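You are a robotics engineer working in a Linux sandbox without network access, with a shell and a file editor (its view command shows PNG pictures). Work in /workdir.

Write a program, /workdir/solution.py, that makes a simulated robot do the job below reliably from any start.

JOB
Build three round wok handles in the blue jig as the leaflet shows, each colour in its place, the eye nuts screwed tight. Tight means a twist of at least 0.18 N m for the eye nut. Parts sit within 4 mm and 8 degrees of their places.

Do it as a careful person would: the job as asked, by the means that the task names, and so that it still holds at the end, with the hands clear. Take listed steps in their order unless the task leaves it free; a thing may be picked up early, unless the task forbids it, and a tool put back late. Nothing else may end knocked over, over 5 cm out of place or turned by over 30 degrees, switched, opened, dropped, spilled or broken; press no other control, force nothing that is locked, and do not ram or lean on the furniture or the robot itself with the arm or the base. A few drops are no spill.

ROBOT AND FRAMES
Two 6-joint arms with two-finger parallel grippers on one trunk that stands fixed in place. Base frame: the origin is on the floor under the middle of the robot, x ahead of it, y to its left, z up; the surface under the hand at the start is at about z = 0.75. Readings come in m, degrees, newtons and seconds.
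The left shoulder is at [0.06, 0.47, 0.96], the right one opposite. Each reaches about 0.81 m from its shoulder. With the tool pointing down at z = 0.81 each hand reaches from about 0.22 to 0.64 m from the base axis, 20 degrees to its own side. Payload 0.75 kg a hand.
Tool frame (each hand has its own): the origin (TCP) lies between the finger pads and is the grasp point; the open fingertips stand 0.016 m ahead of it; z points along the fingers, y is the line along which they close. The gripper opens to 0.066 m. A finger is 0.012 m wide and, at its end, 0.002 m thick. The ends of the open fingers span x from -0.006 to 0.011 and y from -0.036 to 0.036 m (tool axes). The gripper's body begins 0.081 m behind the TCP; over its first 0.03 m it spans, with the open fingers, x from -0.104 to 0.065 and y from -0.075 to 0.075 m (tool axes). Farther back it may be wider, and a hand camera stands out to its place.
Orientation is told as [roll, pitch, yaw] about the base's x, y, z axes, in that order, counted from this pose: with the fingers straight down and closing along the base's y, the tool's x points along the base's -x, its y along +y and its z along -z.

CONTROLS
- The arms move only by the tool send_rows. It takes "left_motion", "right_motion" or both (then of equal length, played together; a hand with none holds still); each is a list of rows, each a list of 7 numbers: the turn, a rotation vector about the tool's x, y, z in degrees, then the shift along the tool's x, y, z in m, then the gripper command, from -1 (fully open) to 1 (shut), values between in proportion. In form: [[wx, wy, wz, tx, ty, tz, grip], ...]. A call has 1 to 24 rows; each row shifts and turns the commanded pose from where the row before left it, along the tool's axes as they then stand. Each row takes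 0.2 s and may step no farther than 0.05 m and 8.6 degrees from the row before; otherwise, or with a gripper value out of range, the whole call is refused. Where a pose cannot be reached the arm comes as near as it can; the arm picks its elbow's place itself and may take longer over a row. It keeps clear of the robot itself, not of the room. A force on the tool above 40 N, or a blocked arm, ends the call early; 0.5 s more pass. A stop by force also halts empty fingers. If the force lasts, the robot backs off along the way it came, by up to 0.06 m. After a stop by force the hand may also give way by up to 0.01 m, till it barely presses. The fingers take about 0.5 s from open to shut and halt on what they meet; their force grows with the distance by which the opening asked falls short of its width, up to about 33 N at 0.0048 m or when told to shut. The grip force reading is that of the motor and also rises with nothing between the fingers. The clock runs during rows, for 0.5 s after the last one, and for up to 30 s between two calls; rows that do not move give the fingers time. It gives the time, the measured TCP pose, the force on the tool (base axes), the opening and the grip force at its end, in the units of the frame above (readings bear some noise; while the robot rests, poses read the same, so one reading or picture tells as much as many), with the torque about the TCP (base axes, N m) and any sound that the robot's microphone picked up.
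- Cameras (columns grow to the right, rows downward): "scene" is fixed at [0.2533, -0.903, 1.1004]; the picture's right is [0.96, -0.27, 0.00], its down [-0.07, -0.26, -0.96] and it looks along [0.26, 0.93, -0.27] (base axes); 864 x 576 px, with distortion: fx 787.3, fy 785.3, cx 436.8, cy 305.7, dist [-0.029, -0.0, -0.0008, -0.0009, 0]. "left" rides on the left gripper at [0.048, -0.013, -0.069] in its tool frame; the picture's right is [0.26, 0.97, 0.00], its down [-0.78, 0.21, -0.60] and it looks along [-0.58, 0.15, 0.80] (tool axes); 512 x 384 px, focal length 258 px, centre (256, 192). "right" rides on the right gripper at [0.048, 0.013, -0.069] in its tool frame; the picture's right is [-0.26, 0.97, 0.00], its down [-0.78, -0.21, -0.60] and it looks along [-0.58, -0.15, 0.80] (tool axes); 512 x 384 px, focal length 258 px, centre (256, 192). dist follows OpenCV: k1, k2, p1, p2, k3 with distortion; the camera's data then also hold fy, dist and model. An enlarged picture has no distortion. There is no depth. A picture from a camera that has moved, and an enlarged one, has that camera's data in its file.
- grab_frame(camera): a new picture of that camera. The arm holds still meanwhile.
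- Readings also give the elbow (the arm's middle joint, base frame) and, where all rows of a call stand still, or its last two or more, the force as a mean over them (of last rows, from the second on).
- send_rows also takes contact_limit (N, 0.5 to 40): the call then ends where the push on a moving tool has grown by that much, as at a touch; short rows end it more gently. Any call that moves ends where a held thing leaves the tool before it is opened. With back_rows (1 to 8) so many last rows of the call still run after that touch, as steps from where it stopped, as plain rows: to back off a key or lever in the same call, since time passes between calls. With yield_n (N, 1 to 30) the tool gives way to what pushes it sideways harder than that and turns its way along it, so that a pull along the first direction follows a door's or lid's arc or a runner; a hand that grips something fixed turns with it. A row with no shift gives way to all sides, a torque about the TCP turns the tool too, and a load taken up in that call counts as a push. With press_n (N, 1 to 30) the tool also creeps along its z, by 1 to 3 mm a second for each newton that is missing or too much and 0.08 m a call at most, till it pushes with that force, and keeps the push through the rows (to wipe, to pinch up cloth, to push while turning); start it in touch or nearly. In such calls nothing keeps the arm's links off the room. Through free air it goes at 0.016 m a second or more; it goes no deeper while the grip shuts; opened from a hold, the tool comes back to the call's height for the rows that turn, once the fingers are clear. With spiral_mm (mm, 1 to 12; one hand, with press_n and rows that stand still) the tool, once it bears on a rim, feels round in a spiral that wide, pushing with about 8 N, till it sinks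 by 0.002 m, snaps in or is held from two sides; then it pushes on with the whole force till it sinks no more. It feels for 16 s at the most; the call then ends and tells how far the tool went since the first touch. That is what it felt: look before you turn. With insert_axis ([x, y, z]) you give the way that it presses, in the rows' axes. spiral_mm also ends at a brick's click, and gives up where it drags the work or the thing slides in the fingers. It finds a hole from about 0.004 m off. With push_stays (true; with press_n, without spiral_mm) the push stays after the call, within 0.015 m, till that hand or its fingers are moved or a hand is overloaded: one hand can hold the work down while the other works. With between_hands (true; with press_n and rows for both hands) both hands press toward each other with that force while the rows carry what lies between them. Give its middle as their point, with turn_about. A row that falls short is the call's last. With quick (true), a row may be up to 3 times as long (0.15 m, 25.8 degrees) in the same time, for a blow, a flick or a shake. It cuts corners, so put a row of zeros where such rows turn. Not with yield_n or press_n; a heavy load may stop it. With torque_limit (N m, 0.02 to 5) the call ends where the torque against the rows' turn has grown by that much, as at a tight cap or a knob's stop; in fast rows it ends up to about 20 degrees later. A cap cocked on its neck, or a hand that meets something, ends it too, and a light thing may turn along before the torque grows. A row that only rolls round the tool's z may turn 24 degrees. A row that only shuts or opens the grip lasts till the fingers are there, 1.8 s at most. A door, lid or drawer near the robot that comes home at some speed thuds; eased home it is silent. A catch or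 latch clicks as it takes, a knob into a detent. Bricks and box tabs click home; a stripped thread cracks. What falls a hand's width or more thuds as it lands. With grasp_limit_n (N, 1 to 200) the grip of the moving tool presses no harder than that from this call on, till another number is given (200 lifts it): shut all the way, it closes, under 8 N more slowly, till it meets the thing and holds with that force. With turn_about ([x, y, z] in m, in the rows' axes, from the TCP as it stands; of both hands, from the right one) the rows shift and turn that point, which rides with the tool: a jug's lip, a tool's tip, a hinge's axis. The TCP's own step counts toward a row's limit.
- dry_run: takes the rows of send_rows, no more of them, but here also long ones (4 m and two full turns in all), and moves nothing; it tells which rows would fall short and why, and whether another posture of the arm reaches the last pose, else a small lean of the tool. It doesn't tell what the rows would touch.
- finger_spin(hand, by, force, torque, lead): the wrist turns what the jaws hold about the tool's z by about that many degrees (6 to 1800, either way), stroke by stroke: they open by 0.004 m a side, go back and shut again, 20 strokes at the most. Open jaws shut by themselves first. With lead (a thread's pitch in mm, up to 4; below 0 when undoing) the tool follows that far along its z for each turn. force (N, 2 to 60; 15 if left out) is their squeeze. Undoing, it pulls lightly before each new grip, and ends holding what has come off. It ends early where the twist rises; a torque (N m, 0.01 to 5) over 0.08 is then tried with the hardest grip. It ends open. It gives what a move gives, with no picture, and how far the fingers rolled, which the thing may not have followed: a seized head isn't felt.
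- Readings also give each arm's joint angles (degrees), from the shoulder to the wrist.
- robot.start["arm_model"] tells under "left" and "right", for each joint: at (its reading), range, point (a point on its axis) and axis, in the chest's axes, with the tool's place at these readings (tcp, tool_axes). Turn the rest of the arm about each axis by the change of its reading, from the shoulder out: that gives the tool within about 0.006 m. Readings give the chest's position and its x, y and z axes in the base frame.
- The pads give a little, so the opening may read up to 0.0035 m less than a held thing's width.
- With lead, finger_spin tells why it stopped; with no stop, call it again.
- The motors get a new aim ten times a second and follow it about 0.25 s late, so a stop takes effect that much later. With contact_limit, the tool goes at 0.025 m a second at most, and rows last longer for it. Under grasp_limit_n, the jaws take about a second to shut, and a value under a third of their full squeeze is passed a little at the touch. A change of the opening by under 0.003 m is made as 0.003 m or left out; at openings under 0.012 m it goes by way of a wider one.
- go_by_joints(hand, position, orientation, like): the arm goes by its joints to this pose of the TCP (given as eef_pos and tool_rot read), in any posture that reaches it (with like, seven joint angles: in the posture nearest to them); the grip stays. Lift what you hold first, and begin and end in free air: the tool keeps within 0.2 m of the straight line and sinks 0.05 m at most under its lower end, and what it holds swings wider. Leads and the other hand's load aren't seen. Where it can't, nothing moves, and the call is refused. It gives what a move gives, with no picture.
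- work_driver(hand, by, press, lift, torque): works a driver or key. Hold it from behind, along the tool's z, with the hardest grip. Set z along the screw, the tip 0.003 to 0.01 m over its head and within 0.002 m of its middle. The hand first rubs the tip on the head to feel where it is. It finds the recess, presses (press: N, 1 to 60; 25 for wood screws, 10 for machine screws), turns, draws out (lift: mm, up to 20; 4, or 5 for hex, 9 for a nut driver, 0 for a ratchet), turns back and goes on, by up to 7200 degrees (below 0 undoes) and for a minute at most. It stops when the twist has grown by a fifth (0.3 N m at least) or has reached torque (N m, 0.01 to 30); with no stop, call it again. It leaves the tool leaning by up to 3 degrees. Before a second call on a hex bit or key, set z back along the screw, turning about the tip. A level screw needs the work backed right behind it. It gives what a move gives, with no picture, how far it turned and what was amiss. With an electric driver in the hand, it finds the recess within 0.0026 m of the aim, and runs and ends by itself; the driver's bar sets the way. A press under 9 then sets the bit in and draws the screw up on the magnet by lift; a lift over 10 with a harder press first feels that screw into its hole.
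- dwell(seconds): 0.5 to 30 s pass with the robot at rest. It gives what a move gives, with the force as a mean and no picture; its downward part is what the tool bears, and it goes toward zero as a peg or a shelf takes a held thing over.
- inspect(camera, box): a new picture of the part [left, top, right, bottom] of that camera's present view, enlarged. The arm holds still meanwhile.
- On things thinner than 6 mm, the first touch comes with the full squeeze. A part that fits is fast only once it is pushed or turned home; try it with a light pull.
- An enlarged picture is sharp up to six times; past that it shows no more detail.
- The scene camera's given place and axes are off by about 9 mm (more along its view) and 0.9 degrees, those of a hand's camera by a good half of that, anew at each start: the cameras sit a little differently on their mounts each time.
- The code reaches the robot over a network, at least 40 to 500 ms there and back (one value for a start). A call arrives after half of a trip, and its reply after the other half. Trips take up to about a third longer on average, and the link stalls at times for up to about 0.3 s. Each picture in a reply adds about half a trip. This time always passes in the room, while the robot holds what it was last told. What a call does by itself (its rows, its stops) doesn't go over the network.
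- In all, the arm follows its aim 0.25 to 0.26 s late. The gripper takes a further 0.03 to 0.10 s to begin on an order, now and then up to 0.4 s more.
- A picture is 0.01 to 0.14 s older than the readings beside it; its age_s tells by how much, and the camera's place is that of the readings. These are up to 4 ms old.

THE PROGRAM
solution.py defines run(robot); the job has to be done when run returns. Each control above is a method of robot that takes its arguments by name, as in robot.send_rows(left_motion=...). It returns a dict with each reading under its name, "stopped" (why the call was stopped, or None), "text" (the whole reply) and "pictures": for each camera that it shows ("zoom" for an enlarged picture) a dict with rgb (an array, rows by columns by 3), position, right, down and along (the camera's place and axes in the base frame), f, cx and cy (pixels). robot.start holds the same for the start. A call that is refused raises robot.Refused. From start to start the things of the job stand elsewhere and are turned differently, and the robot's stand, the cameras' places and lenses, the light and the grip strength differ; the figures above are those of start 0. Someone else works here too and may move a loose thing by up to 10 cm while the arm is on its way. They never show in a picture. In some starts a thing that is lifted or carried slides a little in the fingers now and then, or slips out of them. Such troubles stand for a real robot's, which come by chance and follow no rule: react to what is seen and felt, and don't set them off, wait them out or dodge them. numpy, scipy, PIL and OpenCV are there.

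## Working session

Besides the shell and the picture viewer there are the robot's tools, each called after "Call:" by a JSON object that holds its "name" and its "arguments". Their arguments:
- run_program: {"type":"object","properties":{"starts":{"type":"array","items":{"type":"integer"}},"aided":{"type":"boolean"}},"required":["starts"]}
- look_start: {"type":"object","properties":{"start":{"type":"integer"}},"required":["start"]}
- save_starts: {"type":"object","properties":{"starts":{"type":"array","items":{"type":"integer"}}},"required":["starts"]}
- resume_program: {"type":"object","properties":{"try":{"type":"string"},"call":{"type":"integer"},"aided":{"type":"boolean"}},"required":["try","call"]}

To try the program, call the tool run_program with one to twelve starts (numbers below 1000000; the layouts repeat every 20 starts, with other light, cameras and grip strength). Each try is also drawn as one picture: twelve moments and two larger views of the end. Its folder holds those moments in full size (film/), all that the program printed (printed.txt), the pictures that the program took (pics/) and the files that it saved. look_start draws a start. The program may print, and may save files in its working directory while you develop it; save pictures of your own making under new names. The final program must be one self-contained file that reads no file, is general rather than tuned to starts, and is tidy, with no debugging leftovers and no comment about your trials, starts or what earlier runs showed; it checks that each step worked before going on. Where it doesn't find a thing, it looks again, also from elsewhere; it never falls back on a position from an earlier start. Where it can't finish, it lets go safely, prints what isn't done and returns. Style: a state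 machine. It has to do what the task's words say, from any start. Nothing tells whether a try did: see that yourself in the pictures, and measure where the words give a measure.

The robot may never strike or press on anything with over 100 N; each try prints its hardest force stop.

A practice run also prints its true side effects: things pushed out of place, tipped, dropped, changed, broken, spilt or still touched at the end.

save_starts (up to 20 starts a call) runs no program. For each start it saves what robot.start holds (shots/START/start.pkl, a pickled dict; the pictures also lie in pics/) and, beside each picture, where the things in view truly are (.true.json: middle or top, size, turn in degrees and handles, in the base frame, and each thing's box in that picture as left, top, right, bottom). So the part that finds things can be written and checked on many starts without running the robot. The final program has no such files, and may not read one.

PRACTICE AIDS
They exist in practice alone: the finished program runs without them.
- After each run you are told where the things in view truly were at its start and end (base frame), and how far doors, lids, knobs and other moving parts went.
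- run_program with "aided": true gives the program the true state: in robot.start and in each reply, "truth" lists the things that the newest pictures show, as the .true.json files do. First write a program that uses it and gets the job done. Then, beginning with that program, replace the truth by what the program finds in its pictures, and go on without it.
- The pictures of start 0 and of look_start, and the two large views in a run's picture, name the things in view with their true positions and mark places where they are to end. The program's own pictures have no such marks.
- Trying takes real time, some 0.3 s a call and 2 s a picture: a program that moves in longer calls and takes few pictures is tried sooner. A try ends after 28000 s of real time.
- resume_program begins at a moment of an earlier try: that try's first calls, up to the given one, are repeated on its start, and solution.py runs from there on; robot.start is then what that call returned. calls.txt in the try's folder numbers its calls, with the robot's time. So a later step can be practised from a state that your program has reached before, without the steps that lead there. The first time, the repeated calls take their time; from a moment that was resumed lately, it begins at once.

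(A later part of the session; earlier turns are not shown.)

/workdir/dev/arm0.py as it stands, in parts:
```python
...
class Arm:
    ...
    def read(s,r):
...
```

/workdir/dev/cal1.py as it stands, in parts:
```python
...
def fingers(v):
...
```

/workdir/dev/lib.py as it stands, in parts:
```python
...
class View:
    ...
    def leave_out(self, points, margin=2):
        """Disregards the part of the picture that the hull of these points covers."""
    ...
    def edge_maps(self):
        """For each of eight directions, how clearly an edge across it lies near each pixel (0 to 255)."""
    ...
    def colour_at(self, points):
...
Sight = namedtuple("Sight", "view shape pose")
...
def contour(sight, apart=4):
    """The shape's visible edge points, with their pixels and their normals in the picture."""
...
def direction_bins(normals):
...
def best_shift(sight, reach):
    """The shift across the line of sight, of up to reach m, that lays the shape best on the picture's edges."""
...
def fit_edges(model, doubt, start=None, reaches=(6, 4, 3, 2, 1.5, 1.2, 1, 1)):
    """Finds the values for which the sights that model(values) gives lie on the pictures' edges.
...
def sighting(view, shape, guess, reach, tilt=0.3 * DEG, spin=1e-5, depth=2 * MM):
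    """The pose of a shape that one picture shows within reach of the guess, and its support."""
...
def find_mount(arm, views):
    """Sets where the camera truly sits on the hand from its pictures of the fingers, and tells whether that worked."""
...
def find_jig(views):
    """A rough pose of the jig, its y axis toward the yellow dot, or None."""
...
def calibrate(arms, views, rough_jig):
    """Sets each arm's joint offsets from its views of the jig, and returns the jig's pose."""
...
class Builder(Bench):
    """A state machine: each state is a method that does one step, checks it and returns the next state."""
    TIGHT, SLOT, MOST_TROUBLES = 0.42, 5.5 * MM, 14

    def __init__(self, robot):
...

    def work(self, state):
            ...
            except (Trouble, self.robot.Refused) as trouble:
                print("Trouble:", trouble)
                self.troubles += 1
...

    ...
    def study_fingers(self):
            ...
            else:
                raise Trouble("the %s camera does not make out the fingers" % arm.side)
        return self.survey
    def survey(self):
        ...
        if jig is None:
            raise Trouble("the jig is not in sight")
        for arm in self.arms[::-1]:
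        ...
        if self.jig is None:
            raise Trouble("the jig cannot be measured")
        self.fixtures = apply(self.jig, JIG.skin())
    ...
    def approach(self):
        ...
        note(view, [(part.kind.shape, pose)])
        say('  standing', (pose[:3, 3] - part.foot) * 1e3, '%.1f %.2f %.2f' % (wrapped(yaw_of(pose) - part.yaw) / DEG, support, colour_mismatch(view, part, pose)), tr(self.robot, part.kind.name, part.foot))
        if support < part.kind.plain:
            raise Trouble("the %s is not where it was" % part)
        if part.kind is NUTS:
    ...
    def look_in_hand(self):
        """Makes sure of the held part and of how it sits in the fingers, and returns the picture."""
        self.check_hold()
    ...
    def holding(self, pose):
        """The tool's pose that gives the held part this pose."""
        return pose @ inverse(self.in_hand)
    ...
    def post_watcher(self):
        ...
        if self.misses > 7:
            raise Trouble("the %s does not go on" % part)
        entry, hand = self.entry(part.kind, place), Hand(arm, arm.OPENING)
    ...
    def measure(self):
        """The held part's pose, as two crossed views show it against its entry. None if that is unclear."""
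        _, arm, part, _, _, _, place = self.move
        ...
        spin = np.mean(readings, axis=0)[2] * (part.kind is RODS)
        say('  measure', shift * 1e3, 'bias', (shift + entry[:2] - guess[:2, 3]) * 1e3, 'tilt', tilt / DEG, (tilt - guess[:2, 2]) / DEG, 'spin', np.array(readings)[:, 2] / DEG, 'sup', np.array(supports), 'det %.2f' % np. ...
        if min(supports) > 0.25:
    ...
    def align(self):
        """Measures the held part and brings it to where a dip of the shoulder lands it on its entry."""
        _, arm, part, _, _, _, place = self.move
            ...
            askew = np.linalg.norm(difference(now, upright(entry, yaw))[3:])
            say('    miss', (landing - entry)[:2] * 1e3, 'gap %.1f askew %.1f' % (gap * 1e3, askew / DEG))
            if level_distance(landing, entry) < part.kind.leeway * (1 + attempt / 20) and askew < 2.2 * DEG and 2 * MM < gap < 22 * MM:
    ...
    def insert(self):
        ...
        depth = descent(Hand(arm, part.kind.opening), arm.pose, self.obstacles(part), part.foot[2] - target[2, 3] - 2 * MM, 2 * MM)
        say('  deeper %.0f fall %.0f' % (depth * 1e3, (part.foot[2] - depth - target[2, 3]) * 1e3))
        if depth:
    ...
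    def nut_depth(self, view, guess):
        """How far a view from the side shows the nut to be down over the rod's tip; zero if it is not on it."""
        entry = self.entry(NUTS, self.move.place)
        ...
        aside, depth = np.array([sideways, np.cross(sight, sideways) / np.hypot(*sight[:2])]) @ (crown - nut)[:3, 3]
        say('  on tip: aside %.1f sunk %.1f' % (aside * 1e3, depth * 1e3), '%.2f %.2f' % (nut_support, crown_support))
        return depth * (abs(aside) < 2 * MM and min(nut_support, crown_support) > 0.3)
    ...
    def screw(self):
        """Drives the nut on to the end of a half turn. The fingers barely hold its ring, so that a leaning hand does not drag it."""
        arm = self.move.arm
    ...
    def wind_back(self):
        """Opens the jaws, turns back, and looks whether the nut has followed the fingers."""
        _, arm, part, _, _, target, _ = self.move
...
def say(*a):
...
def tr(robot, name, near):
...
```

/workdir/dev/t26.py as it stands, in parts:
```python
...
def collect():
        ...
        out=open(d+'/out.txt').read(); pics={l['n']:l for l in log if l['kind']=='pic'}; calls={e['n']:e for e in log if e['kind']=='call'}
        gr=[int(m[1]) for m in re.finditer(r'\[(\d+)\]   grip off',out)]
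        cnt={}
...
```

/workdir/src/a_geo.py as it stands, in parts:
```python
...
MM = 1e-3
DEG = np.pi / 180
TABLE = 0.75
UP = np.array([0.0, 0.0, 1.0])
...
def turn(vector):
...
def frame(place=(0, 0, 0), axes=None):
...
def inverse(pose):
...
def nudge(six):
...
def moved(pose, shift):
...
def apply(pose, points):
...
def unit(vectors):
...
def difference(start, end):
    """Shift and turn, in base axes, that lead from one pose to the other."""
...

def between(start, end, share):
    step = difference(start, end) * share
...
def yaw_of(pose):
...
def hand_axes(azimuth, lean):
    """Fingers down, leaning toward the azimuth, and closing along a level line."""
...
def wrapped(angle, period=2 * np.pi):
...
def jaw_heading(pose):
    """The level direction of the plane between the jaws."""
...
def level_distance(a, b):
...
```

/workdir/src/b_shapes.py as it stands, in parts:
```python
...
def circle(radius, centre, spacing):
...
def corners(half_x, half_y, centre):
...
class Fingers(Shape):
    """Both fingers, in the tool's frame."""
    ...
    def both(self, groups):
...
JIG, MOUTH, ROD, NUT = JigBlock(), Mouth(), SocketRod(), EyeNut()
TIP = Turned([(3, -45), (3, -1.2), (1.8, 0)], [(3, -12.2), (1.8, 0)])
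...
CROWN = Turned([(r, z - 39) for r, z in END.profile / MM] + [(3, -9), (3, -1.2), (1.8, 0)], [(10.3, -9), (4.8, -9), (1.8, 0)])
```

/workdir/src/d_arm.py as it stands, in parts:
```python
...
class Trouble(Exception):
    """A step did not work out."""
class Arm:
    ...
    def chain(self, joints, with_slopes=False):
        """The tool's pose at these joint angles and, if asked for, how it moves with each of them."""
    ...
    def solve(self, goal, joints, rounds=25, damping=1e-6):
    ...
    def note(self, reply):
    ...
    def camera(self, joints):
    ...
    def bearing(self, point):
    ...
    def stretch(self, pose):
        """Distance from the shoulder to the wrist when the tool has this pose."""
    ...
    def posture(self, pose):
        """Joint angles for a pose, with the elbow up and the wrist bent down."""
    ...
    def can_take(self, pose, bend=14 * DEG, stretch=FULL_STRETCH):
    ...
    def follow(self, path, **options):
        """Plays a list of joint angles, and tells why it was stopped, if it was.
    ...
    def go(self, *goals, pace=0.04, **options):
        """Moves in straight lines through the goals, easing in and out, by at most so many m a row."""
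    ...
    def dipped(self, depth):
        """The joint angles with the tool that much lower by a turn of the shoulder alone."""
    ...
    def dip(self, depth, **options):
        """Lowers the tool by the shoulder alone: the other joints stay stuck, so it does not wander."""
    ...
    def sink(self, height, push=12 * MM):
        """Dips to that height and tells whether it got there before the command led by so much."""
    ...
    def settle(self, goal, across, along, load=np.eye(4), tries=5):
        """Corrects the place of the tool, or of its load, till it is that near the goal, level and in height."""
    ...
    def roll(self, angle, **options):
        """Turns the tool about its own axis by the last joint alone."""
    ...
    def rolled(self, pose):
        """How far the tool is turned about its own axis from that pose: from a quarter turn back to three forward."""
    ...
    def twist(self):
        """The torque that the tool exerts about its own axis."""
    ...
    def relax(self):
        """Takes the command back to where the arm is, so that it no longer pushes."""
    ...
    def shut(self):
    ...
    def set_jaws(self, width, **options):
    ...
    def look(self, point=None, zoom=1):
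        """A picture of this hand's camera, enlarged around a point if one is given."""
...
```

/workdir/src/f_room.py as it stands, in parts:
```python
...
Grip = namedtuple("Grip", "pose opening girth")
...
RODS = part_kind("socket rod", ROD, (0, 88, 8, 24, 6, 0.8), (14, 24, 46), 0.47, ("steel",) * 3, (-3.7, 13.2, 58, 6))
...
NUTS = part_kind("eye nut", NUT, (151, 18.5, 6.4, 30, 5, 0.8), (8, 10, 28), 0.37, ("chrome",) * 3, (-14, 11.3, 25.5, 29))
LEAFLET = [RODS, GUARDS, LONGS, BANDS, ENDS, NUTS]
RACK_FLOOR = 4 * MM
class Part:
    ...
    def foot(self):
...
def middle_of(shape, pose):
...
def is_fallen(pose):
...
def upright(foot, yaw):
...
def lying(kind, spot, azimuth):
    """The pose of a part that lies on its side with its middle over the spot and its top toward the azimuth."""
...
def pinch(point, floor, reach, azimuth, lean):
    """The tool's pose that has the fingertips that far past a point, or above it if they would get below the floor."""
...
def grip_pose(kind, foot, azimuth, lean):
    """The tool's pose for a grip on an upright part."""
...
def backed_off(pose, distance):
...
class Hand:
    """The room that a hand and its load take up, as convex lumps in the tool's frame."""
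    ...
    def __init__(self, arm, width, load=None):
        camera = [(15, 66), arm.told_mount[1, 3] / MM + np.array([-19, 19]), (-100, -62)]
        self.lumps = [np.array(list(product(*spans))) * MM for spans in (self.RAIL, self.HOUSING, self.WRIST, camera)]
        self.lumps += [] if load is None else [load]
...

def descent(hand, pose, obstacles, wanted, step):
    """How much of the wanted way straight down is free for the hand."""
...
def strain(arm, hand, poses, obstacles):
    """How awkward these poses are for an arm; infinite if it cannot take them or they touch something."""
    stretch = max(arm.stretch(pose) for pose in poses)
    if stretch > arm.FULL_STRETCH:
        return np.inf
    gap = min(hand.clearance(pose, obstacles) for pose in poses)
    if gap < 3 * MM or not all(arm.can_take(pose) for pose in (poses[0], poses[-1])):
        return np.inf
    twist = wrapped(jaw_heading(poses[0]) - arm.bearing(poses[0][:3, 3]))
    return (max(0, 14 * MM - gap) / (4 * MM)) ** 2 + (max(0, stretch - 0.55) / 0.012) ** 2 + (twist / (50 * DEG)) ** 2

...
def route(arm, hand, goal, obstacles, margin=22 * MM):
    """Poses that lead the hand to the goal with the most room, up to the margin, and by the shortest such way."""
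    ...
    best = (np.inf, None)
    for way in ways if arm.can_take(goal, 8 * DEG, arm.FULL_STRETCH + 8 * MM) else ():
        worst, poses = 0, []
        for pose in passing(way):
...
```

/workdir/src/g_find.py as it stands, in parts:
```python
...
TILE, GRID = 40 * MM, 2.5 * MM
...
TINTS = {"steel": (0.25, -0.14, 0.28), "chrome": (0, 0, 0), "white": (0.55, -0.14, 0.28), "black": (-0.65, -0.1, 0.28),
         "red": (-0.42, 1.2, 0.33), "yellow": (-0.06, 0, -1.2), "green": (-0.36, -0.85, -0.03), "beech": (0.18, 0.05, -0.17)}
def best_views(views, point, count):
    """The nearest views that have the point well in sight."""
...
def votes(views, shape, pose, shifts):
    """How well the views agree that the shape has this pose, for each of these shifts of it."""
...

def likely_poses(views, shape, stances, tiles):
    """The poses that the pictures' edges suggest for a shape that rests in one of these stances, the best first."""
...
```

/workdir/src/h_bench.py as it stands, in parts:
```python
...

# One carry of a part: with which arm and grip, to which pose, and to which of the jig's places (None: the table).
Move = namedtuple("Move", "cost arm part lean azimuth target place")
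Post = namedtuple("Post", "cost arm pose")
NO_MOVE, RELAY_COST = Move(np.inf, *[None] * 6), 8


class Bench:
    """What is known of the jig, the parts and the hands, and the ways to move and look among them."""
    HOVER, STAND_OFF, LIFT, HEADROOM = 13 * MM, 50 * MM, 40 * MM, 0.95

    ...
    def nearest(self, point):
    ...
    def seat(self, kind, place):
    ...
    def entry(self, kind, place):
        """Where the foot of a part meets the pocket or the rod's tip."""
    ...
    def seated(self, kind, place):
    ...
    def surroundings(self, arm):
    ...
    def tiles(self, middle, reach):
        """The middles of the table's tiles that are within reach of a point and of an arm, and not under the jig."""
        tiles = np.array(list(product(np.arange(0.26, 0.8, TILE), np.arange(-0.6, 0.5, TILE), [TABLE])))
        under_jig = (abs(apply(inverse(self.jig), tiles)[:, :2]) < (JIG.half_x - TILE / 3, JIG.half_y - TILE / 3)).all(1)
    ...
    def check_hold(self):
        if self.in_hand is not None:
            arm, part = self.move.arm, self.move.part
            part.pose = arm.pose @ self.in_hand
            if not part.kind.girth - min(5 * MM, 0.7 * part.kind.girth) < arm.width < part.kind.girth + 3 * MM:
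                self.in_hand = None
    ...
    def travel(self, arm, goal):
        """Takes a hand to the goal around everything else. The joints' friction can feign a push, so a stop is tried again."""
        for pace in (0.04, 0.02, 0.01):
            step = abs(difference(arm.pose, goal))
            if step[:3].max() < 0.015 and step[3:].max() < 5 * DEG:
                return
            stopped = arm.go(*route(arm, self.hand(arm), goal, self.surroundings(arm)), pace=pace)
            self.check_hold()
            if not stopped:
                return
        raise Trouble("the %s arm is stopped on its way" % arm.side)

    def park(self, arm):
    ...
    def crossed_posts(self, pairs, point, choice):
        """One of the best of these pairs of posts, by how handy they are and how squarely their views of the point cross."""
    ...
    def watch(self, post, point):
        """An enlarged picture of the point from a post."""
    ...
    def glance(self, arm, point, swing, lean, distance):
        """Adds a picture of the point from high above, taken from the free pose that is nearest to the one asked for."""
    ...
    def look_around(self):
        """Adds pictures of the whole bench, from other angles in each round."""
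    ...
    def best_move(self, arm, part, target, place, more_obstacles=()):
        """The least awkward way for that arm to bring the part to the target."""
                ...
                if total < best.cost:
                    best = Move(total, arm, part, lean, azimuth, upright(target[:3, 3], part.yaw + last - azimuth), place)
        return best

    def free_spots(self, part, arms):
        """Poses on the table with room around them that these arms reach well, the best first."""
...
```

```bash
cd /workdir; python3 - <<'E'
def sub(f,a,b,n=1):
    s=open(f).read(); assert s.count(a)>=1,(f,a); assert n!=1 or s.count(a)==1,(f,a,s.count(a)); open(f,'w').write(s.replace(a,b))
s=open('src/f_room.py').read()
a=s.index('        self.lumps = [np.array'); b=s.index('def descent')
s=s[:a]+'''        body = [np.array(list(product(*spans))) * MM for spans in (self.RAIL, self.HOUSING, self.WRIST, camera)]
        loads = [] if load is None else [load]
        self.lumps, self.aloft = body + Fingers(width).both(Fingers.BULK), np.vstack(body + loads)
        self.faces = [np.unique(ConvexHull(lump).equations.round(6), axis=0) for lump in self.lumps + loads]

    def skin(self, pose):
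        return apply(pose, np.vstack([(lump[:, None] + lump).reshape(-1, 3) / 2 for lump in self.lumps]))

    def clearance(self, pose, obstacles):
        near = apply(inverse(pose), obstacles[np.linalg.norm(obstacles - pose[:3, 3], axis=1) < 0.26])
        gaps = [(near @ faces[:, :3].T + faces[:, 3]).max(1).min(initial=1) for faces in self.faces]
        return min(gaps + [apply(pose, self.aloft)[:, 2].min() - TABLE])


'''+s[b:]
s=s.replace("    for way in ways if arm.can_take(goal, 8 * DEG, arm.FULL_STRETCH + 8 * MM) else ():\n","    for way in ways if arm.stretch(goal) < arm.FULL_STRETCH + 10 * MM else ():\n")
open('src/f_room.py','w').write(s)

s=open('src/g_find.py').read()
a=s.index('def likely_poses')
s=s[:a]+'''def standing_stances(kind):
    """The poses in which a part may stand at the origin."""
    return [upright(UP * RACK_FLOOR * (kind is RODS), yaw) for yaw in (np.arange(0, np.pi, np.pi / 6) if kind is NUTS else [0])]


def lying_stances(kind):
    """The poses in which a part may lie at the origin."""
    azimuths = np.arange(0, np.pi if kind.repose.reversible else 2 * np.pi, 5 * MM / max(kind.shape.height / 2, 0.02))
    return [lying(kind, np.zeros(3), azimuth) for azimuth in azimuths]


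def likely_poses(views, shape, stances, tiles):
    """The poses that the pictures' edges suggest for a shape that rests in one of these stances, the best first."""
    steps = np.arange(-TILE / 2, TILE / 2, GRID) + GRID / 2
    shifts, found = np.array(list(product(steps, steps, [0]))), []
    for tile in tiles:
        near = best_views(views, tile, 4)
        scores = np.array([votes(near, shape, moved(stance, tile), shifts) for stance in stances])
        stance, shift = np.unravel_index(scores.argmax(), scores.shape)
        if scores.max() > 0.4:
            found.append((scores.max(), moved(stances[stance], tile + shifts[shift])))
    poses = [pose for _, pose in sorted(found, key=lambda entry: -entry[0])]
    return [pose for k, pose in enumerate(poses) if all(level_distance(pose[:3, 3], p[:3, 3]) > 0.02 for p in poses[:k])][:20]


def shifted_on_table(shape, pose, step):
    """The pose with the shape's middle shifted by the step's x and y, and turned about the upright by its last value."""
    middle = middle_of(shape, pose)
    return upright(middle + (*step[:2], 0), step[-1]) @ moved(pose, -middle)


def resting(view, shape, guess, reach):
    """How far from the guess one picture shows a resting shape (x, y and turn), and the support for that."""
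    if is_fallen(guess):
        pose, support = sighting(view, shape, guess, reach, tilt=5 * DEG)
    else:
        pose, support = sighting(view, shape, guess, reach, spin=10 * DEG if shape is NUT else 1e-5)
    middle, expected = middle_of(shape, pose), middle_of(shape, guess)
    ray = middle - view.camera[:3, 3]
    shift = middle + ray * (expected - middle)[2] / ray[2] - expected
    return np.r_[shift[:2], difference(guess, pose)[5]], support


def spun_sighting(view, shape, guess, reach, spins):
    """The best sighting of a shape that may be turned about its axis by about one of these angles; the first is the likeliest."""
    found = [sighting(view, shape, guess @ upright((0, 0, 0), spin * DEG), reach, 2 * DEG, 4 * DEG if shape.period else 1e-5)
             for spin in spins]
    return max(found, key=lambda entry: entry[1] + 0.03 * (entry is found[0]))


def colour_mismatch(view, part, pose):
    """Near 0 if the picture shows the part's colour at this pose, and 1 or more if it shows another."""
    shape, middle = part.kind.shape, middle_of(part.kind.shape, pose)
    if is_fallen(pose):
        own = view.colour_at(circle(5 * MM, middle + UP * shape.radius, 2 * MM)[0])
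    else:
        own = view.colour_at(apply(pose, circle(8.5 * MM, UP * shape.height, 2 * MM)[0]))
    around = view.colour_at(np.vstack([circle(radius, (*middle[:2], TABLE), 5 * MM)[0] for radius in (0.03, 0.045, 0.06)]))
    red, green, blue = np.log(own / around)
    tint = np.array(TINTS[part.colour])
    mismatch = np.linalg.norm(tint - ((red + green + blue) / 3, red - green, blue - green)) / (0.2 + 0.3 * np.linalg.norm(tint))
    return 0 if part.kind is RODS or np.isnan(mismatch) else mismatch


def examine(views, shape, guess):
    """The pose and support that these views together give to a shape that rests near the guess."""
    steps, supports = zip(*[resting(view, shape, guess, 3 * MM) for view in views])
    step = np.average(steps, axis=0, weights=np.square(supports) + 1e-9)
    return shifted_on_table(shape, guess, step), np.sum(supports) / (len(views) + 0.3)


def find_parts(views, parts, tiles, fallen_too):
    """Gives a pose to each of the parts that has none yet and that the views show on these tiles of the table."""
    options = []
    for kind in LEAFLET:
        missing, guesses = [part for part in parts if part.kind is kind and part.pose is None], []
        if missing:
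            guesses += likely_poses(views, kind.shape, standing_stances(kind), tiles)
        if missing and fallen_too and kind.repose:
            guesses += likely_poses(views, kind.shape, lying_stances(kind), tiles)
        for guess in guesses:
            if near := best_views(views, guess[:3, 3], 5):
                pose, support = examine(near, kind.shape, guess)
                options += [(support - 0.1 * np.median([colour_mismatch(view, part, pose) for view in near]) ** 2, part, pose)
                            for part in missing]
    for merit, part, pose in sorted(options, key=lambda option: -option[0]):
        taken = [other.middle for other in parts if other.pose is not None]
        free = all(level_distance(middle, middle_of(part.kind.shape, pose)) > 0.025 for middle in taken)
        if merit > part.kind.plain and part.pose is None and free:
            part.pose = pose
            say('  found', part, part.middle * 1e3, 'FALLEN' * int(is_fallen(pose)), '%.0f %.2f' % (part.yaw / DEG, merit))


def in_fingers(view, shape, guess):
    """The pose in the tool's frame of a held shape, which may have slid or swung from the guess, and its support."""
    mount, pads = view.arm.mount, np.array([3, 0, 8]) * MM
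    doubt = [3 * MM, 0.5 * MM, 3 * MM, 1 * DEG, 2.5 * DEG, 1 * DEG, 2 * DEG if shape is NUT else 1e-5]

    def sight(pose):
        return Sight(view, shape, inverse(mount) @ pose)

    def shifted(pose):
        return moved(pose, mount[:3, :3] @ best_shift(sight(pose), 5 * MM) * (1, 0, 1))

    def promise(pose):
        _, pixels, normals = contour(sight(pose))
        u, v = pixels.round().astype(int).T
        return np.sum(view.edge_maps()[direction_bins(normals), v, u] / 255 - 0.25)

    def fitted(start):
        """The fitted pose, its support, and its evidence: that grows with the length of outline that is borne out."""
        def pose(values):
            return nudge(values) @ start @ frame(axes=turn(UP * values[6]))

        fit = fit_edges(lambda values: [sight(pose(values))], doubt, reaches=(5, 4, 3, 2, 1.5, 1.2, 1))
        support = np.nan_to_num(fit.support[0])
        return pose(fit.values), support, (support - 0.15) * len(contour(sight(pose(fit.values)))[0])

    pose, support, evidence = fitted(shifted(guess))
    if support < 0.65:
        slides = np.arange(0, shape.height - apply(inverse(guess), pads)[2] + 6 * MM, 6 * MM)
        slid = [shifted(frame(pads, turn((0, swing * DEG, 0))) @ moved(guess @ frame(-UP * slide), -pads))
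                for slide in slides for swing in (0, 10, -10, 20, -20, 32, -32)]
        deeper = [shifted(moved(guess, mount[:3, 2] * (depth, 0, depth))) for depth in (-5 * MM, 5 * MM)]
        other = max(map(fitted, sorted(slid, key=promise)[-4:] + deeper), key=lambda entry: entry[2])
        if other[1] > support + 0.15 and other[2] > 1.25 * evidence:
            return other[:2]
    return pose, support


'''
open('src/g_find.py','w').write(s)

f='src/h_bench.py'
sub(f,'''# One carry of a part: with which arm and grip, to which pose, and to which of the jig's places (None: the table).
Move = namedtuple("Move", "cost arm part lean azimuth target place")
Post = namedtuple("Post", "cost arm pose")
NO_MOVE, RELAY_COST = Move(np.inf, *[None] * 6), 8
''','''# One carry of a part: with which arm and grip, to which pose, and to which of the jig's places (None: the table).
Move = namedtuple("Move", "cost arm part grip target place")
Post = namedtuple("Post", "cost arm pose")
NO_MOVE, RELAY_COST = Move(np.inf, *[None] * 5), 8


def cheapest(moves):
    return min(moves, key=lambda move: move.cost, default=NO_MOVE)
''')
sub(f,'np.arange(0.26, 0.8, TILE)','np.arange(0.22, 0.8, TILE)')
sub(f,'''            arm, part = self.move.arm, self.move.part
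            part.pose = arm.pose @ self.in_hand
            if not part.kind.girth - min(5 * MM, 0.7 * part.kind.girth) < arm.width < part.kind.girth + 3 * MM:''',
'''            _, arm, part, grip, _, _ = self.move
            part.pose = arm.pose @ self.in_hand
            if not grip.girth - min(5 * MM, 0.7 * grip.girth) < arm.width < grip.girth + 3 * MM:''')
sub(f,'''        for pace in (0.04, 0.02, 0.01):
            step = abs(difference(arm.pose, goal))
            if step[:3].max() < 0.015 and step[3:].max() < 5 * DEG:
                return
            stopped = arm.go(*route(arm, self.hand(arm), goal, self.surroundings(arm)), pace=pace)
            self.check_hold()
            if not stopped:
                return
        raise Trouble("the %s arm is stopped on its way" % arm.side)
''','''        for pace in (0.04, 0.02, 0.01):
            if alike(arm.pose, goal, 15 * MM, 5 * DEG):
                return
            arm.go(*route(arm, self.hand(arm), goal, self.surroundings(arm)), pace=pace)
            self.check_hold()
        if not alike(arm.pose, goal, 25 * MM, 10 * DEG):
            raise Trouble("the %s arm is stopped on its way" % arm.side)
''')
sub('src/a_geo.py','''def between(''','''def alike(first, second, shift, angle):
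    step = abs(difference(first, second))
    return step[:3].max() < shift and step[3:].max() < angle


def between(''')
sub(f,'''                    best = Move(total, arm, part, lean, azimuth, upright(target[:3, 3], part.yaw + last - azimuth), place)
''','''                    grip = Grip(inverse(part.pose) @ grip_pose(kind, part.foot, azimuth, lean), kind.opening, kind.girth)
                    best = Move(total, arm, part, grip, upright(target[:3, 3], part.yaw + last - azimuth), place)
''')
s=open(f).read()
a=s.index('    def free_spots')
s=s[:a]+'''    def free_spots(self, part, arms, distance=0.42):
        """Points on the table with room around them, about that far from the shoulders of these arms, the best first."""
        obstacles = self.obstacles(part)
        spots = [np.array([x, y, TABLE]) for x in np.arange(0.31, 0.44, 0.02) for y in np.arange(-0.42, 0.33, 0.02)]
        spots.sort(key=lambda spot: 0.3 * max(abs(level_distance(spot, arm.shoulder) - distance) for arm in arms)
                   - min(level_distance(obstacles, spot).min(), 0.075))
        return spots[:6]

    def stations(self, part, arms):
        """Poses in which a part can wait on the table for any of these arms."""
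        return [upright(spot, np.mean([arm.bearing(spot) % np.pi for arm in arms])) for spot in self.free_spots(part, arms)]

    def early_move(self):
        """A move that fetches a part from where the growing handles would bar the way to it, if there is such a part."""
        for part in self.parts:
            if part.kind is not RODS and part.foot[0] > self.jig[0, 3]:
                arm, steps = self.nearest(part.foot), [kind for kind in LEAFLET if kind.seat <= part.kind.seat]
                handles = [apply(self.seat(kind, place), kind.shape.skin) for kind in steps for place in range(3)]
                station = self.stations(part, [arm])[0]
                move = self.best_move(arm, part, station, None)
                if move.cost + 3 < self.best_move(arm, part, station, None, handles).cost:
                    return move
        return NO_MOVE

    def followed_by(self, first, choose_second):
        """The move, with the cost added of the one that must follow it."""
        part, pose = first.part, first.part.pose
        part.pose = first.target
        second = choose_second()
        part.pose = pose
        return first._replace(cost=first.cost + RELAY_COST + second.cost)

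    def next_move(self, part, place, spare_pockets):
        """The first move on the part's easiest way to its place: straight there, or to where the other arm takes over."""
        goal = self.seat(part.kind, place)
        best = cheapest(self.best_move(arm, part, goal, place) for arm in self.arms)
        if part.kind is RODS:
            stations = [(self.seat(RODS, pocket), pocket) for pocket in spare_pockets]
        else:
            stations = [(station, None) for station in self.stations(part, self.arms)]
        for station in stations if best.cost > RELAY_COST else ():
            first = self.best_move(self.nearest(part.foot), part, *station)
            if first.cost + RELAY_COST < best.cost:
                best = cheapest([best, self.followed_by(first, lambda: self.best_move(self.nearest(goal[:3, 3]), part, goal, place))])
        return best

    # ---- choosing a move for a part that has fallen over or slid

    def standing_room(self, arm, part):
        """Poses in which the arm might stand the part on the table."""
        spots = [spot for distance in (0.42, 0.52, 0.62) for spot in self.free_spots(part, [arm], distance)[::3]]
        return [upright(spot, yaw) for spot in spots for yaw in np.arange(0, 2 * np.pi, 15 * DEG)]

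    def lying_room(self, arm, part):
        """Poses in which the arm might lay the part on the table."""
        return [lying(part.kind, spot, arm.bearing(spot) + swing * DEG)
                for spot in self.free_spots(part, [arm], 0.38)[::5] for swing in (-60, -30, 0, 30, 60)]

    def put_downs(self, arm, part, grip, targets):
        """The moves that put the part, held with that grip, down in each of these poses."""
        hand, obstacles = Hand(arm, grip.opening, apply(inverse(grip.pose), part.kind.shape.skin[::3])), self.obstacles(part)
        empty = Hand(arm, grip.opening)
        for target in targets:
            tool = target @ grip.pose
            if abs(wrapped(jaw_heading(tool) - arm.bearing(tool[:3, 3]))) < 110 * DEG:
                cost = strain(arm, empty, [tool, moved(tool, UP * 25 * MM), backed_off(tool, self.STAND_OFF)], obstacles)
                if hand.clearance(moved(tool, UP * 25 * MM), obstacles) > 12 * MM:
                    yield Move(cost, arm, part, grip, target, None)

    def pick_ups(self, arm, part, leans):
        """The costs and grips with which the arm can take a lying part, leaning in the plane of its axis; the best first."""
        repose, obstacles, options = part.kind.repose, self.obstacles(part), []
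        hand, azimuth = Hand(arm, repose.girth + 20 * MM), np.arctan2(part.pose[1, 2], part.pose[0, 2])
        for lean, back in leans:
            tool = pinch(apply(part.pose, UP * repose.waist), TABLE + 0.5 * MM, 6 * MM, azimuth + back * np.pi, lean * DEG)
            cost = strain(arm, hand, [tool, moved(tool, UP * self.LIFT), backed_off(tool, self.STAND_OFF)], obstacles)
            if cost < np.inf and abs(wrapped(jaw_heading(tool) - arm.bearing(tool[:3, 3]))) < 110 * DEG:
                options.append((cost + abs(lean) / 60, Grip(inverse(part.pose) @ tool, repose.girth + 20 * MM, repose.girth)))
        return sorted(options, key=lambda option: option[0])

    def shift_fallen(self, arm, part, leans, room):
        """The best move of a lying part into that room, with the part's pose as the move takes it."""
        moves, pose = [], part.pose
        turned_over = pose @ frame(UP * part.kind.shape.height, turn((np.pi, 0, 0)))
        for part.pose in [pose] + [turned_over] * part.kind.repose.reversible:
            for cost, grip in self.pick_ups(arm, part, leans)[:3]:
                move = cheapest(self.put_downs(arm, part, grip, room))
                moves.append(move._replace(cost=move.cost + cost))
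        part.pose = pose
        return moves
'''
open(f,'w').write(s)
E
```

```text
(no output)
```

```bash
cd /workdir; python3 - <<'E'
f='src/h_bench.py'
s=open(f).read()
a=s.index('    def put_downs')
s=s[:a]+'''    def put_down(self, arm, part, grip, targets):
        """The best of the moves that put the part, held with that grip, down in one of these poses."""
        hand, obstacles, moves = Hand(arm, grip.opening), self.obstacles(part), []
        for target in targets:
            tool = target @ grip.pose
            cost = strain(arm, hand, [tool, moved(tool, UP * 25 * MM), backed_off(tool, self.STAND_OFF)], obstacles)
            if cost < np.inf and level_distance(apply(target, part.kind.shape.skin[::7])[:, None], obstacles).min() > 15 * MM:
                moves.append(Move(cost, arm, part, grip, target, None))
        return cheapest(moves)

    def shift_fallen(self, part, ways, room):
        """The best move of a lying part into room(arm, part). A way to take it is a lean along its axis, and half a turn or none."""
        repose, obstacles, moves = part.kind.repose, self.obstacles(part), []
        waist, azimuth = apply(part.pose, UP * repose.waist), np.arctan2(part.pose[1, 2], part.pose[0, 2])
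        for arm in self.arms:
            hand, options = Hand(arm, repose.girth + 20 * MM), []
            for lean, half_turn in ways:
                tool = pinch(waist, TABLE + 0.5 * MM, 6 * MM, azimuth + half_turn * np.pi, lean * DEG)
                cost = strain(arm, hand, [tool, moved(tool, UP * self.LIFT), backed_off(tool, self.STAND_OFF)], obstacles)
                options.append((cost + abs(lean) / 60, tool))
            for cost, tool in sorted(options, key=lambda option: option[0])[:2]:
                if cost < np.inf:
                    move = self.put_down(arm, part, Grip(inverse(part.pose) @ tool, repose.girth + 20 * MM, repose.girth), room(arm, part))
                    moves.append(move._replace(cost=move.cost + cost))
        return cheapest(moves)

    def righting_move(self, part):
        """The move that stands a lying part up, or that first lays it where this is easier."""
        def stand_up():
            return self.shift_fallen(part, [(-43, 0), (-46, 0), (-49, 0)], self.standing_room)

        best = stand_up()
        if part.kind.repose.reversible:
            pose, part.pose = part.pose, part.pose @ frame(UP * part.kind.shape.height, turn((np.pi, 0, 0)))
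            other = stand_up()
            best, part.pose = (other, part.pose) if other.cost < best.cost else (best, pose)
        if best.cost > 2 * RELAY_COST:
            first = self.shift_fallen(part, list(product((-30, -15, 0, 15, 30), (0, 1))), self.lying_room)
            if first.cost < np.inf:
                best = cheapest([best, self.followed_by(first, stand_up)])
        return best


'''
open(f,'w').write(s)
s=open('src/f_room.py').read()
s=s.replace('''    stretch = max(arm.stretch(pose) for pose in poses)
    if stretch > arm.FULL_STRETCH:
        return np.inf
''','''    stretch, twist = max(arm.stretch(pose) for pose in poses), wrapped(jaw_heading(poses[0]) - arm.bearing(poses[0][:3, 3]))
    if stretch > arm.FULL_STRETCH or abs(twist) > 125 * DEG:
        return np.inf
''').replace('''    twist = wrapped(jaw_heading(poses[0]) - arm.bearing(poses[0][:3, 3]))
    return (max''','''    return (max''')
open('src/f_room.py','w').write(s)
E
cat > src/i_job.py <<'E'
# ---------------------------------------------------------------- the job

class Builder(Bench):
    """A state machine: each state is a method that does one step, checks it and returns the next state."""
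    TIGHT, SLOT, MOST_TROUBLES, MOST_SEARCHES = 0.42, 5 * MM, 16, 4

    def __init__(self, robot):
        super().__init__(robot)
        self.order, self.tight, self.eyes = [0, 1, 2], set(), []
        self.troubles, self.searches, self.misses, self.looks, self.strokes = 0, 0, 0, 0, 0
        self.bias, self.snug, self.twisted = np.zeros(3), False, False

    def step(self, state):
        try:
            return state()
        except (Trouble, self.robot.Refused) as trouble:
            print("Trouble:", trouble)
            say('TROUBLE', state.__name__, trouble)
            self.troubles += 1
            return self.recover if self.troubles < self.MOST_TROUBLES + 3 else self.report

    def work(self):
        state = self.study_fingers
        while state is not None:
            state = self.step(state)

    # ---- getting to know the bench

    def study_fingers(self):
        for arm in self.arms:
            self.park(arm)
        for arm in self.arms:
            side = np.sign(arm.shoulder[1])
            for x, y in ((0.45, 0.27), (0.38, 0.2), (0.5, 0.35)):
                self.travel(arm, frame((x, side * y, 1.02), hand_axes(-side * 30 * DEG, -10 * DEG)))
                views = []
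                for width in (0.024, arm.OPENING):
                    arm.set_jaws(width)
                    views += [arm.look(), arm.look(apply(arm.pose, (3 * MM, 0, 8 * MM)), 2)]
                if find_mount(arm, views):
                    break
            else:
                raise Trouble("the %s camera does not make out the fingers" % arm.side)
        return self.survey

    def survey(self):
        self.views = []
        self.look_around()
        jig = find_jig(self.views)
        if jig is None:
            raise Trouble("the jig is not in sight")
        for arm in self.arms[::-1]:
            self.park(self.other(arm))
            for swing, lean in ((0, 0), (50, 15), (80, 0), (50, -20), (0, -22), (-50, -20), (-80, 0), (-50, 15), (0, 25)):
                self.glance(arm, apply(jig, UP * JIG.height), swing * DEG, lean * DEG, 0.25)
        self.jig = calibrate(self.arms, self.views, jig)
        if self.jig is None:
            raise Trouble("the jig cannot be measured")
        self.fixtures = apply(self.jig, JIG.skin())
        return self.take_stock

    def take_stock(self):
        find_parts(self.views, self.parts, self.tiles(self.jig[:3, 3], np.inf), fallen_too=self.begun)
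        if self.missing():
            print("Not in sight:", ", ".join(map(str, self.missing())))
            return self.search_everywhere
        if not self.begun:
            rods = np.array([part.foot for part in self.parts if part.kind is RODS])
            self.fixtures = np.vstack([self.fixtures] + [circle(0.025, foot + UP * 0.016, 8 * MM)[0] for foot in rods])
            self.order.sort(key=lambda place: -level_distance(self.entry(RODS, place), rods.mean(0)))
        self.begun, self.searches = True, 0
        return self.plan

    def plan(self):
        self.move, self.strokes, self.snug, self.twisted = NO_MOVE, 0, False, False
        kind = next((kind for kind in LEAFLET if not all(self.seated(kind, place) for place in self.order)), None)
        if kind is None or self.troubles >= self.MOST_TROUBLES:
            return self.clear_hands
        if self.missing():
            return self.search_everywhere
        for part in self.parts:
            if is_fallen(part.pose):
                return self.begin(self.righting_move(part), part)
        if all(part.place is None for part in self.parts) and (move := self.early_move()).cost < np.inf:
            return self.begin(move, move.part)
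        places = [place for place in self.order if not self.seated(kind, place)]
        for place in places:
            later = self.order[self.order.index(place) + 1:] if kind is RODS else []
            spare = [pocket for pocket in later if pocket in places]
            parts = [part for part in self.parts if part.kind is kind and part.colour == kind.colours[place] and part.place in [None] + later]
            move = cheapest(self.next_move(part, place, spare) for part in parts)
            if move.cost < np.inf:
                break
        return self.begin(move, parts[0])

    def begin(self, move, part):
        self.move = move if move.cost < np.inf else NO_MOVE._replace(part=part)
        if move.cost == np.inf:
            raise Trouble("no hand can bring the %s on its way" % part)
        return self.approach

    # ---- taking a part

    def approach(self):
        _, arm, part, grip, _, _ = self.move
        self.park(self.other(arm))
        self.travel(arm, backed_off(part.pose @ grip.pose, self.STAND_OFF))
        arm.set_jaws(grip.opening)
        view = arm.look() if part.kind is RODS else arm.look(part.middle, 2)
        if part.place is not None:
            view.leave_out(apply(self.seat(RODS, part.place), corners(9 * MM, 9 * MM, 0)))
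        step, support = resting(view, part.kind.shape, part.pose, 16 * MM)
        note(view, [(part.kind.shape, shifted_on_table(part.kind.shape, part.pose, step))])
        say('  standing', step * (1e3, 1e3, 1 / DEG), '%.2f' % support, tr(self.robot, part.kind.name, part.foot))
        if support < 0.8 * part.kind.plain:
            raise Trouble("the %s is not where it was" % part)
        part.pose = shifted_on_table(part.kind.shape, part.pose, step)
        return self.grasp if np.hypot(*step[:2]) < 14 * MM else self.plan

    def grasp(self):
        _, arm, part, grip, _, _ = self.move
        tool = part.pose @ grip.pose
        arm.go(backed_off(tool, 16 * MM), pace=0.02)
        arm.settle(backed_off(tool, 10 * MM), 1.5 * MM, 4 * MM)
        arm.settle(tool, 1.5 * MM, 1.2 * MM)
        say('  grip off', difference(tool, arm.pose)[:3] * 1e3)
        arm.shut()
        self.in_hand, part.place = inverse(arm.pose) @ part.pose, None
        self.in_hand[1, 3] = 0
        self.check_hold()
        arm.go(moved(arm.pose, UP * self.LIFT), pace=0.02)
        self.look_in_hand()
        return self.carry

    def look_in_hand(self):
        """Makes sure of the held part and of how it sits in the fingers, and returns the picture."""
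        self.check_hold()
        _, arm, part, grip, _, _ = self.move
        view = arm.look(apply(part.pose, UP * 4 * MM), 2)
        pose, support = in_fingers(view, part.kind.shape, self.in_hand)
        note(view, [(part.kind.shape, view.camera @ inverse(arm.mount) @ pose)])
        say('  in hand', difference(self.in_hand, pose)[:3] * 1e3, difference(self.in_hand, pose)[3:] / DEG, '%.2f' % support, arm.width, tr(self.robot, part.kind.name, part.foot))
        if support > 0.3:
            self.in_hand = pose
            self.check_hold()
        planned, now = inverse(grip.pose), self.in_hand
        if np.linalg.norm((now - planned)[:3, 3]) > 8 * MM + part.kind.shape.height / 4 or now[:3, 2] @ planned[:3, 2] < np.cos(12 * DEG):
            raise Trouble("the %s has slid in the fingers" % part)
        return view

    def holding(self, pose):
        """The tool's pose that gives the held part this pose."""
        return pose @ inverse(self.in_hand)

    def carry(self):
        _, arm, part, _, target, place = self.move
        foot = target[:3, 3] if place is None else self.entry(part.kind, place)
        self.travel(arm, self.holding(frame(foot + UP * (self.HOVER + 10 * MM), target[:3, :3])))
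        arm.settle(frame(foot + UP * self.HOVER, target[:3, :3]), 3 * MM, 4 * MM, self.in_hand)
        self.misses = 0
        return self.set_down if place is None else self.post_watcher

    def set_down(self):
        _, arm, part, grip, target, _ = self.move
        self.look_in_hand()
        arm.settle(self.holding(moved(target, UP * 8 * MM)), 3 * MM, 4 * MM)
        arm.sink(self.holding(target)[2, 3] - 2 * MM, 4 * MM)
        self.check_hold()
        part.pose = moved(target, (part.foot - target[:3, 3]) * (1, 1, 0))
        self.let_go(grip.opening)
        return self.plan

    def let_go(self, opening):
        arm = self.move.arm
        arm.set_jaws(opening)
        self.in_hand = None
        arm.go(backed_off(arm.pose, self.STAND_OFF), pace=0.02)

    # ---- fitting a part

    def post_watcher(self):
        _, arm, part, _, target, place = self.move
        if self.misses > 7:
            raise Trouble("the %s does not go on" % part)
        entry, hand = self.entry(part.kind, place), Hand(arm, arm.OPENING)
        lowered = moved(arm.pose, UP * (target[2, 3] - part.foot[2]))
        sweep = [hand.skin(pose) for pose in (between(arm.pose, lowered, 0.5), lowered, backed_off(lowered, self.STAND_OFF))]
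        posts = self.posts(self.other(arm), entry, (15 if part.kind is RODS else 28) * DEG, sweep)
        if len(posts) < 1 + (part.kind is RODS):
            raise Trouble("there is no place to watch the %s from" % part)
        if part.kind is RODS or self.misses // 2 % 2 and len(posts) > 1:
            pairs = combinations(posts, 2)
        else:
            pairs = product([Post(0, arm, arm.pose)], posts)
        self.eyes = self.crossed_posts(pairs, entry, self.misses // (2 if part.kind is RODS else 4))
        self.looks = 0
        return self.align

    def measure(self):
        """The held part's pose, as two crossed views show it against its entry. None if that is unclear."""
        _, arm, part, _, _, place = self.move
        shape, entry = part.kind.shape, self.entry(part.kind, place)
        if part.kind is RODS:
            mark, spins = (MOUTH, frame(entry, self.jig[:3, :3])), (0, 7, -7, 16, -16, 27, -27, 39, -39)
        else:
            mark, spins = (CROWN if part.kind is NUTS else TIP, frame(entry)), (0,)
        own_view = self.look_in_hand()
        guess, sideways, readings, supports = arm.pose @ self.in_hand, [], [], []
        self.eyes.reverse()
        for post in self.eyes:
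            view = own_view if post.arm is arm else self.watch(post, entry + UP * 12 * MM)
            held, held_support = spun_sighting(view, shape, guess, 2 * MM if post.arm is arm else 7 * MM, spins)
            view.leave_out(apply(held, shape.skin))
            found, mark_support = sighting(view, *mark, 6 * MM, 1 * DEG, 1 * DEG)
            note(view, [(shape, held), (mark[0], found)])
            sideways.append(unit(np.cross(UP, entry - view.camera[:3, 3]))[:2])
            readings.append([sideways[-1] @ (held - found)[:2, 3], sideways[-1] @ (held - found)[:2, 2],
                             wrapped(yaw_of(held) - yaw_of(guess) - yaw_of(found) + yaw_of(mark[1]), np.pi / 2)])
            supports += [held_support, mark_support]
        shift, tilt, spins = np.linalg.solve(sideways, readings)[:, 0], np.linalg.solve(sideways, readings)[:, 1], np.array(readings)[:, 2]
        spin = (spins[0] + wrapped(spins[1] - spins[0], np.pi / 2) / 2) * (part.kind is RODS)
        say('  measure', shift * 1e3, 'bias', (shift + entry[:2] - guess[:2, 3]) * 1e3, 'tilt', tilt / DEG, (tilt - guess[:2, 2]) / DEG, 'spin', np.array(readings)[:, 2] / DEG, 'sup', np.array(supports), 'det %.2f' % np.linalg.det(sideways))
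        if min(supports) < 0.25:
            return None
        self.in_hand = self.in_hand @ upright((0, 0, 0), spin)
        return frame((*entry[:2] + shift, guess[2, 3]), turn((-tilt[1], tilt[0], 0)) @ turn(UP * (yaw_of(guess) + spin)))

    def align(self):
        """Measures the held part and brings it to where a dip of the shoulder lands it on its entry."""
        _, arm, part, _, _, place = self.move
        seen = self.measure()
        self.looks += 1
        if seen is None or self.looks > 5:
            self.misses += 2
            return self.post_watcher
        entry, load = self.entry(part.kind, place), inverse(arm.pose) @ seen
        self.bias = (arm.pose @ self.in_hand - seen)[:3, 3]
        yaw = yaw_of(seen) - wrapped(yaw_of(seen) - yaw_of(self.jig), np.pi / 2) * (part.kind is RODS)
        if not arm.can_take(upright(entry + UP * self.HOVER, yaw) @ inverse(load), 6 * DEG, arm.FULL_STRETCH + 10 * MM):
            raise Trouble("the hand cannot line the %s up" % part)
        for attempt in range(12):
            now = arm.pose @ load
            gap = now[2, 3] - entry[2]
            landing = (arm.chain(arm.dipped(gap) + arm.offsets) @ load)[:3, 3]
            askew = np.linalg.norm(difference(now, upright(entry, yaw))[3:])
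            say('    miss', (landing - entry)[:2] * 1e3, 'gap %.1f askew %.1f' % (gap * 1e3, askew / DEG))
            if level_distance(landing, entry) < part.kind.leeway * (1 + attempt / 20) and askew < 2.2 * DEG and 2 * MM < gap < 22 * MM:
                return self.insert if alike(seen, now, 8 * MM, 4 * DEG) else self.align
            slant = (arm.chain(arm.dipped(self.HOVER) + arm.offsets) @ load - now)[:3, 3]
            arm.go(upright(entry - slant, yaw) @ inverse(load))
            self.check_hold()
        return self.align

    def insert(self):
        _, arm, part, grip, target, place = self.move
        entry = self.entry(part.kind, place)
        entered = arm.sink(self.holding(frame(entry, part.pose[:3, :3]))[2, 3] - 9 * MM)
        self.check_hold()
        say('  entered', entered, '%.1f' % ((part.foot[2] - entry[2]) * 1e3), tr(self.robot, part.kind.name, entry))
        if part.kind is NUTS:
            watcher = next(post for post in self.eyes[::-1] if post.arm is not arm)
            entered = 1.5 * MM < self.nut_depth(self.watch(watcher, entry), part.pose) < 6 * MM
        if not entered:
            self.misses += 1
            arm.dip(part.foot[2] - entry[2] - self.HOVER)
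            return self.post_watcher
        if part.kind is NUTS:
            return self.start_thread
        depth = descent(Hand(arm, grip.opening), arm.pose, self.obstacles(part), part.foot[2] - target[2, 3] - 2 * MM, 2 * MM)
        say('  deeper %.0f fall %.0f' % (depth * 1e3, (part.foot[2] - depth - target[2, 3]) * 1e3))
        if depth:
            arm.go(moved(arm.pose, -UP * depth), pace=0.008)
        part.pose, part.place = upright(target[:3, 3], yaw_of(self.jig)), place
        self.let_go(grip.opening)
        return self.verify

    def views_of_seat(self):
        """Pictures of the move's place by the other hand, from one side after another."""
        watcher, point = self.other(self.move.arm), self.move.part.middle
        if level_distance(watcher.pose[:3, 3], point) < 0.3:
            yield self.watch(Post(0, watcher, watcher.pose), point)
        for post in self.posts(watcher, point, 28 * DEG)[:3]:
            yield self.watch(post, point)

    def verify(self):
        """Looks whether the part has come down on its seat."""
        part = self.move.part
        for view in self.views_of_seat():
            pose, support = sighting(view, part.kind.shape, part.pose, 6 * MM, 1 * DEG)
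            note(view, [(part.kind.shape, pose)])
            say('  verify', (pose - part.pose)[:3, 3] * 1e3, '%.2f' % support, tr(self.robot, part.kind.name, part.foot))
            if support > 0.42 and abs(pose - part.pose)[2, 3] < 3.5 * MM:
                print("The %s is at place %d." % (part, part.place + 1))
                return self.plan
        print("The %s is not on its seat." % part)
        return self.search_nearby

    # ---- screwing a nut down

    def nut_depth(self, view, guess):
        """How far a view from the side shows the nut to be down over the rod's tip; zero if it is not on it."""
        entry = self.entry(NUTS, self.move.place)
        nut, nut_support = spun_sighting(view, NUT, guess, 7 * MM, [0, 12, -12] + list(range(30, 160, 20)))
        view.leave_out(apply(nut, NUT.skin))
        crown, crown_support = sighting(view, CROWN, frame(entry), 6 * MM, 1 * DEG)
        note(view, [(NUT, nut), (CROWN, crown)])
        sight = unit(entry - view.camera[:3, 3])
        sideways = unit(np.cross(UP, sight))
        aside, depth = np.array([sideways, np.cross(sight, sideways) / np.hypot(*sight[:2])]) @ (crown - nut)[:3, 3]
        say('  on tip: aside %.1f sunk %.1f' % (aside * 1e3, depth * 1e3), '%.2f %.2f' % (nut_support, crown_support))
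        return depth * (abs(aside) < 2 * MM and min(nut_support, crown_support) > 0.3)

    def start_thread(self):
        _, arm, part, _, _, place = self.move
        self.park(self.other(arm))
        arm.relax()
        part.place, self.in_hand = place, None
        return self.screw

    def round_ring(self, axes=None):
        """The tool's pose that has the top of the nut's ring between the pads: with these axes, or at the start of a stroke."""
        _, _, _, grip, target, place = self.move
        height = NUT.eye_height + NUT.ring - min(5 + self.strokes / 2, 10.5) * MM
        return frame(self.entry(NUTS, place) + self.bias + UP * height, (target @ grip.pose)[:3, :3] if axes is None else axes)

    def screw(self):
        """Drives the nut on to the end of a half turn. The fingers barely hold its ring, so that a leaning hand does not drag it."""
        arm = self.move.arm
        arm.set_jaws(self.SLOT)
        stopped = arm.roll(np.pi - arm.rolled(self.round_ring()), torque_limit=0.12)
        say('  stroke', self.strokes, '%.0f %.2f' % (arm.rolled(self.round_ring()) / DEG, arm.twist()), arm.width, (arm.pose - self.round_ring())[:3, 3] * 1e3)
        self.strokes, self.snug = self.strokes + 1, bool(stopped) or arm.twist() > 0.22 or self.strokes > 13
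        return self.wind_back

    def wind_back(self):
        """Opens the jaws, turns back, and looks whether the nut has followed the fingers."""
        _, arm, part, _, target, _ = self.move
        expected, goal = jaw_heading(arm.pose) + 5 * DEG, self.round_ring()
        arm.set_jaws(0.05)
        arm.follow([np.r_[arm.joints[:5], between_joints] for between_joints in np.linspace(arm.joints[5], arm.posture(goal)[5], 3)[1:]])
        arm.settle(goal, 2 * MM, 2.5 * MM)
        return self.screw
E
```

```text
(no output)
```

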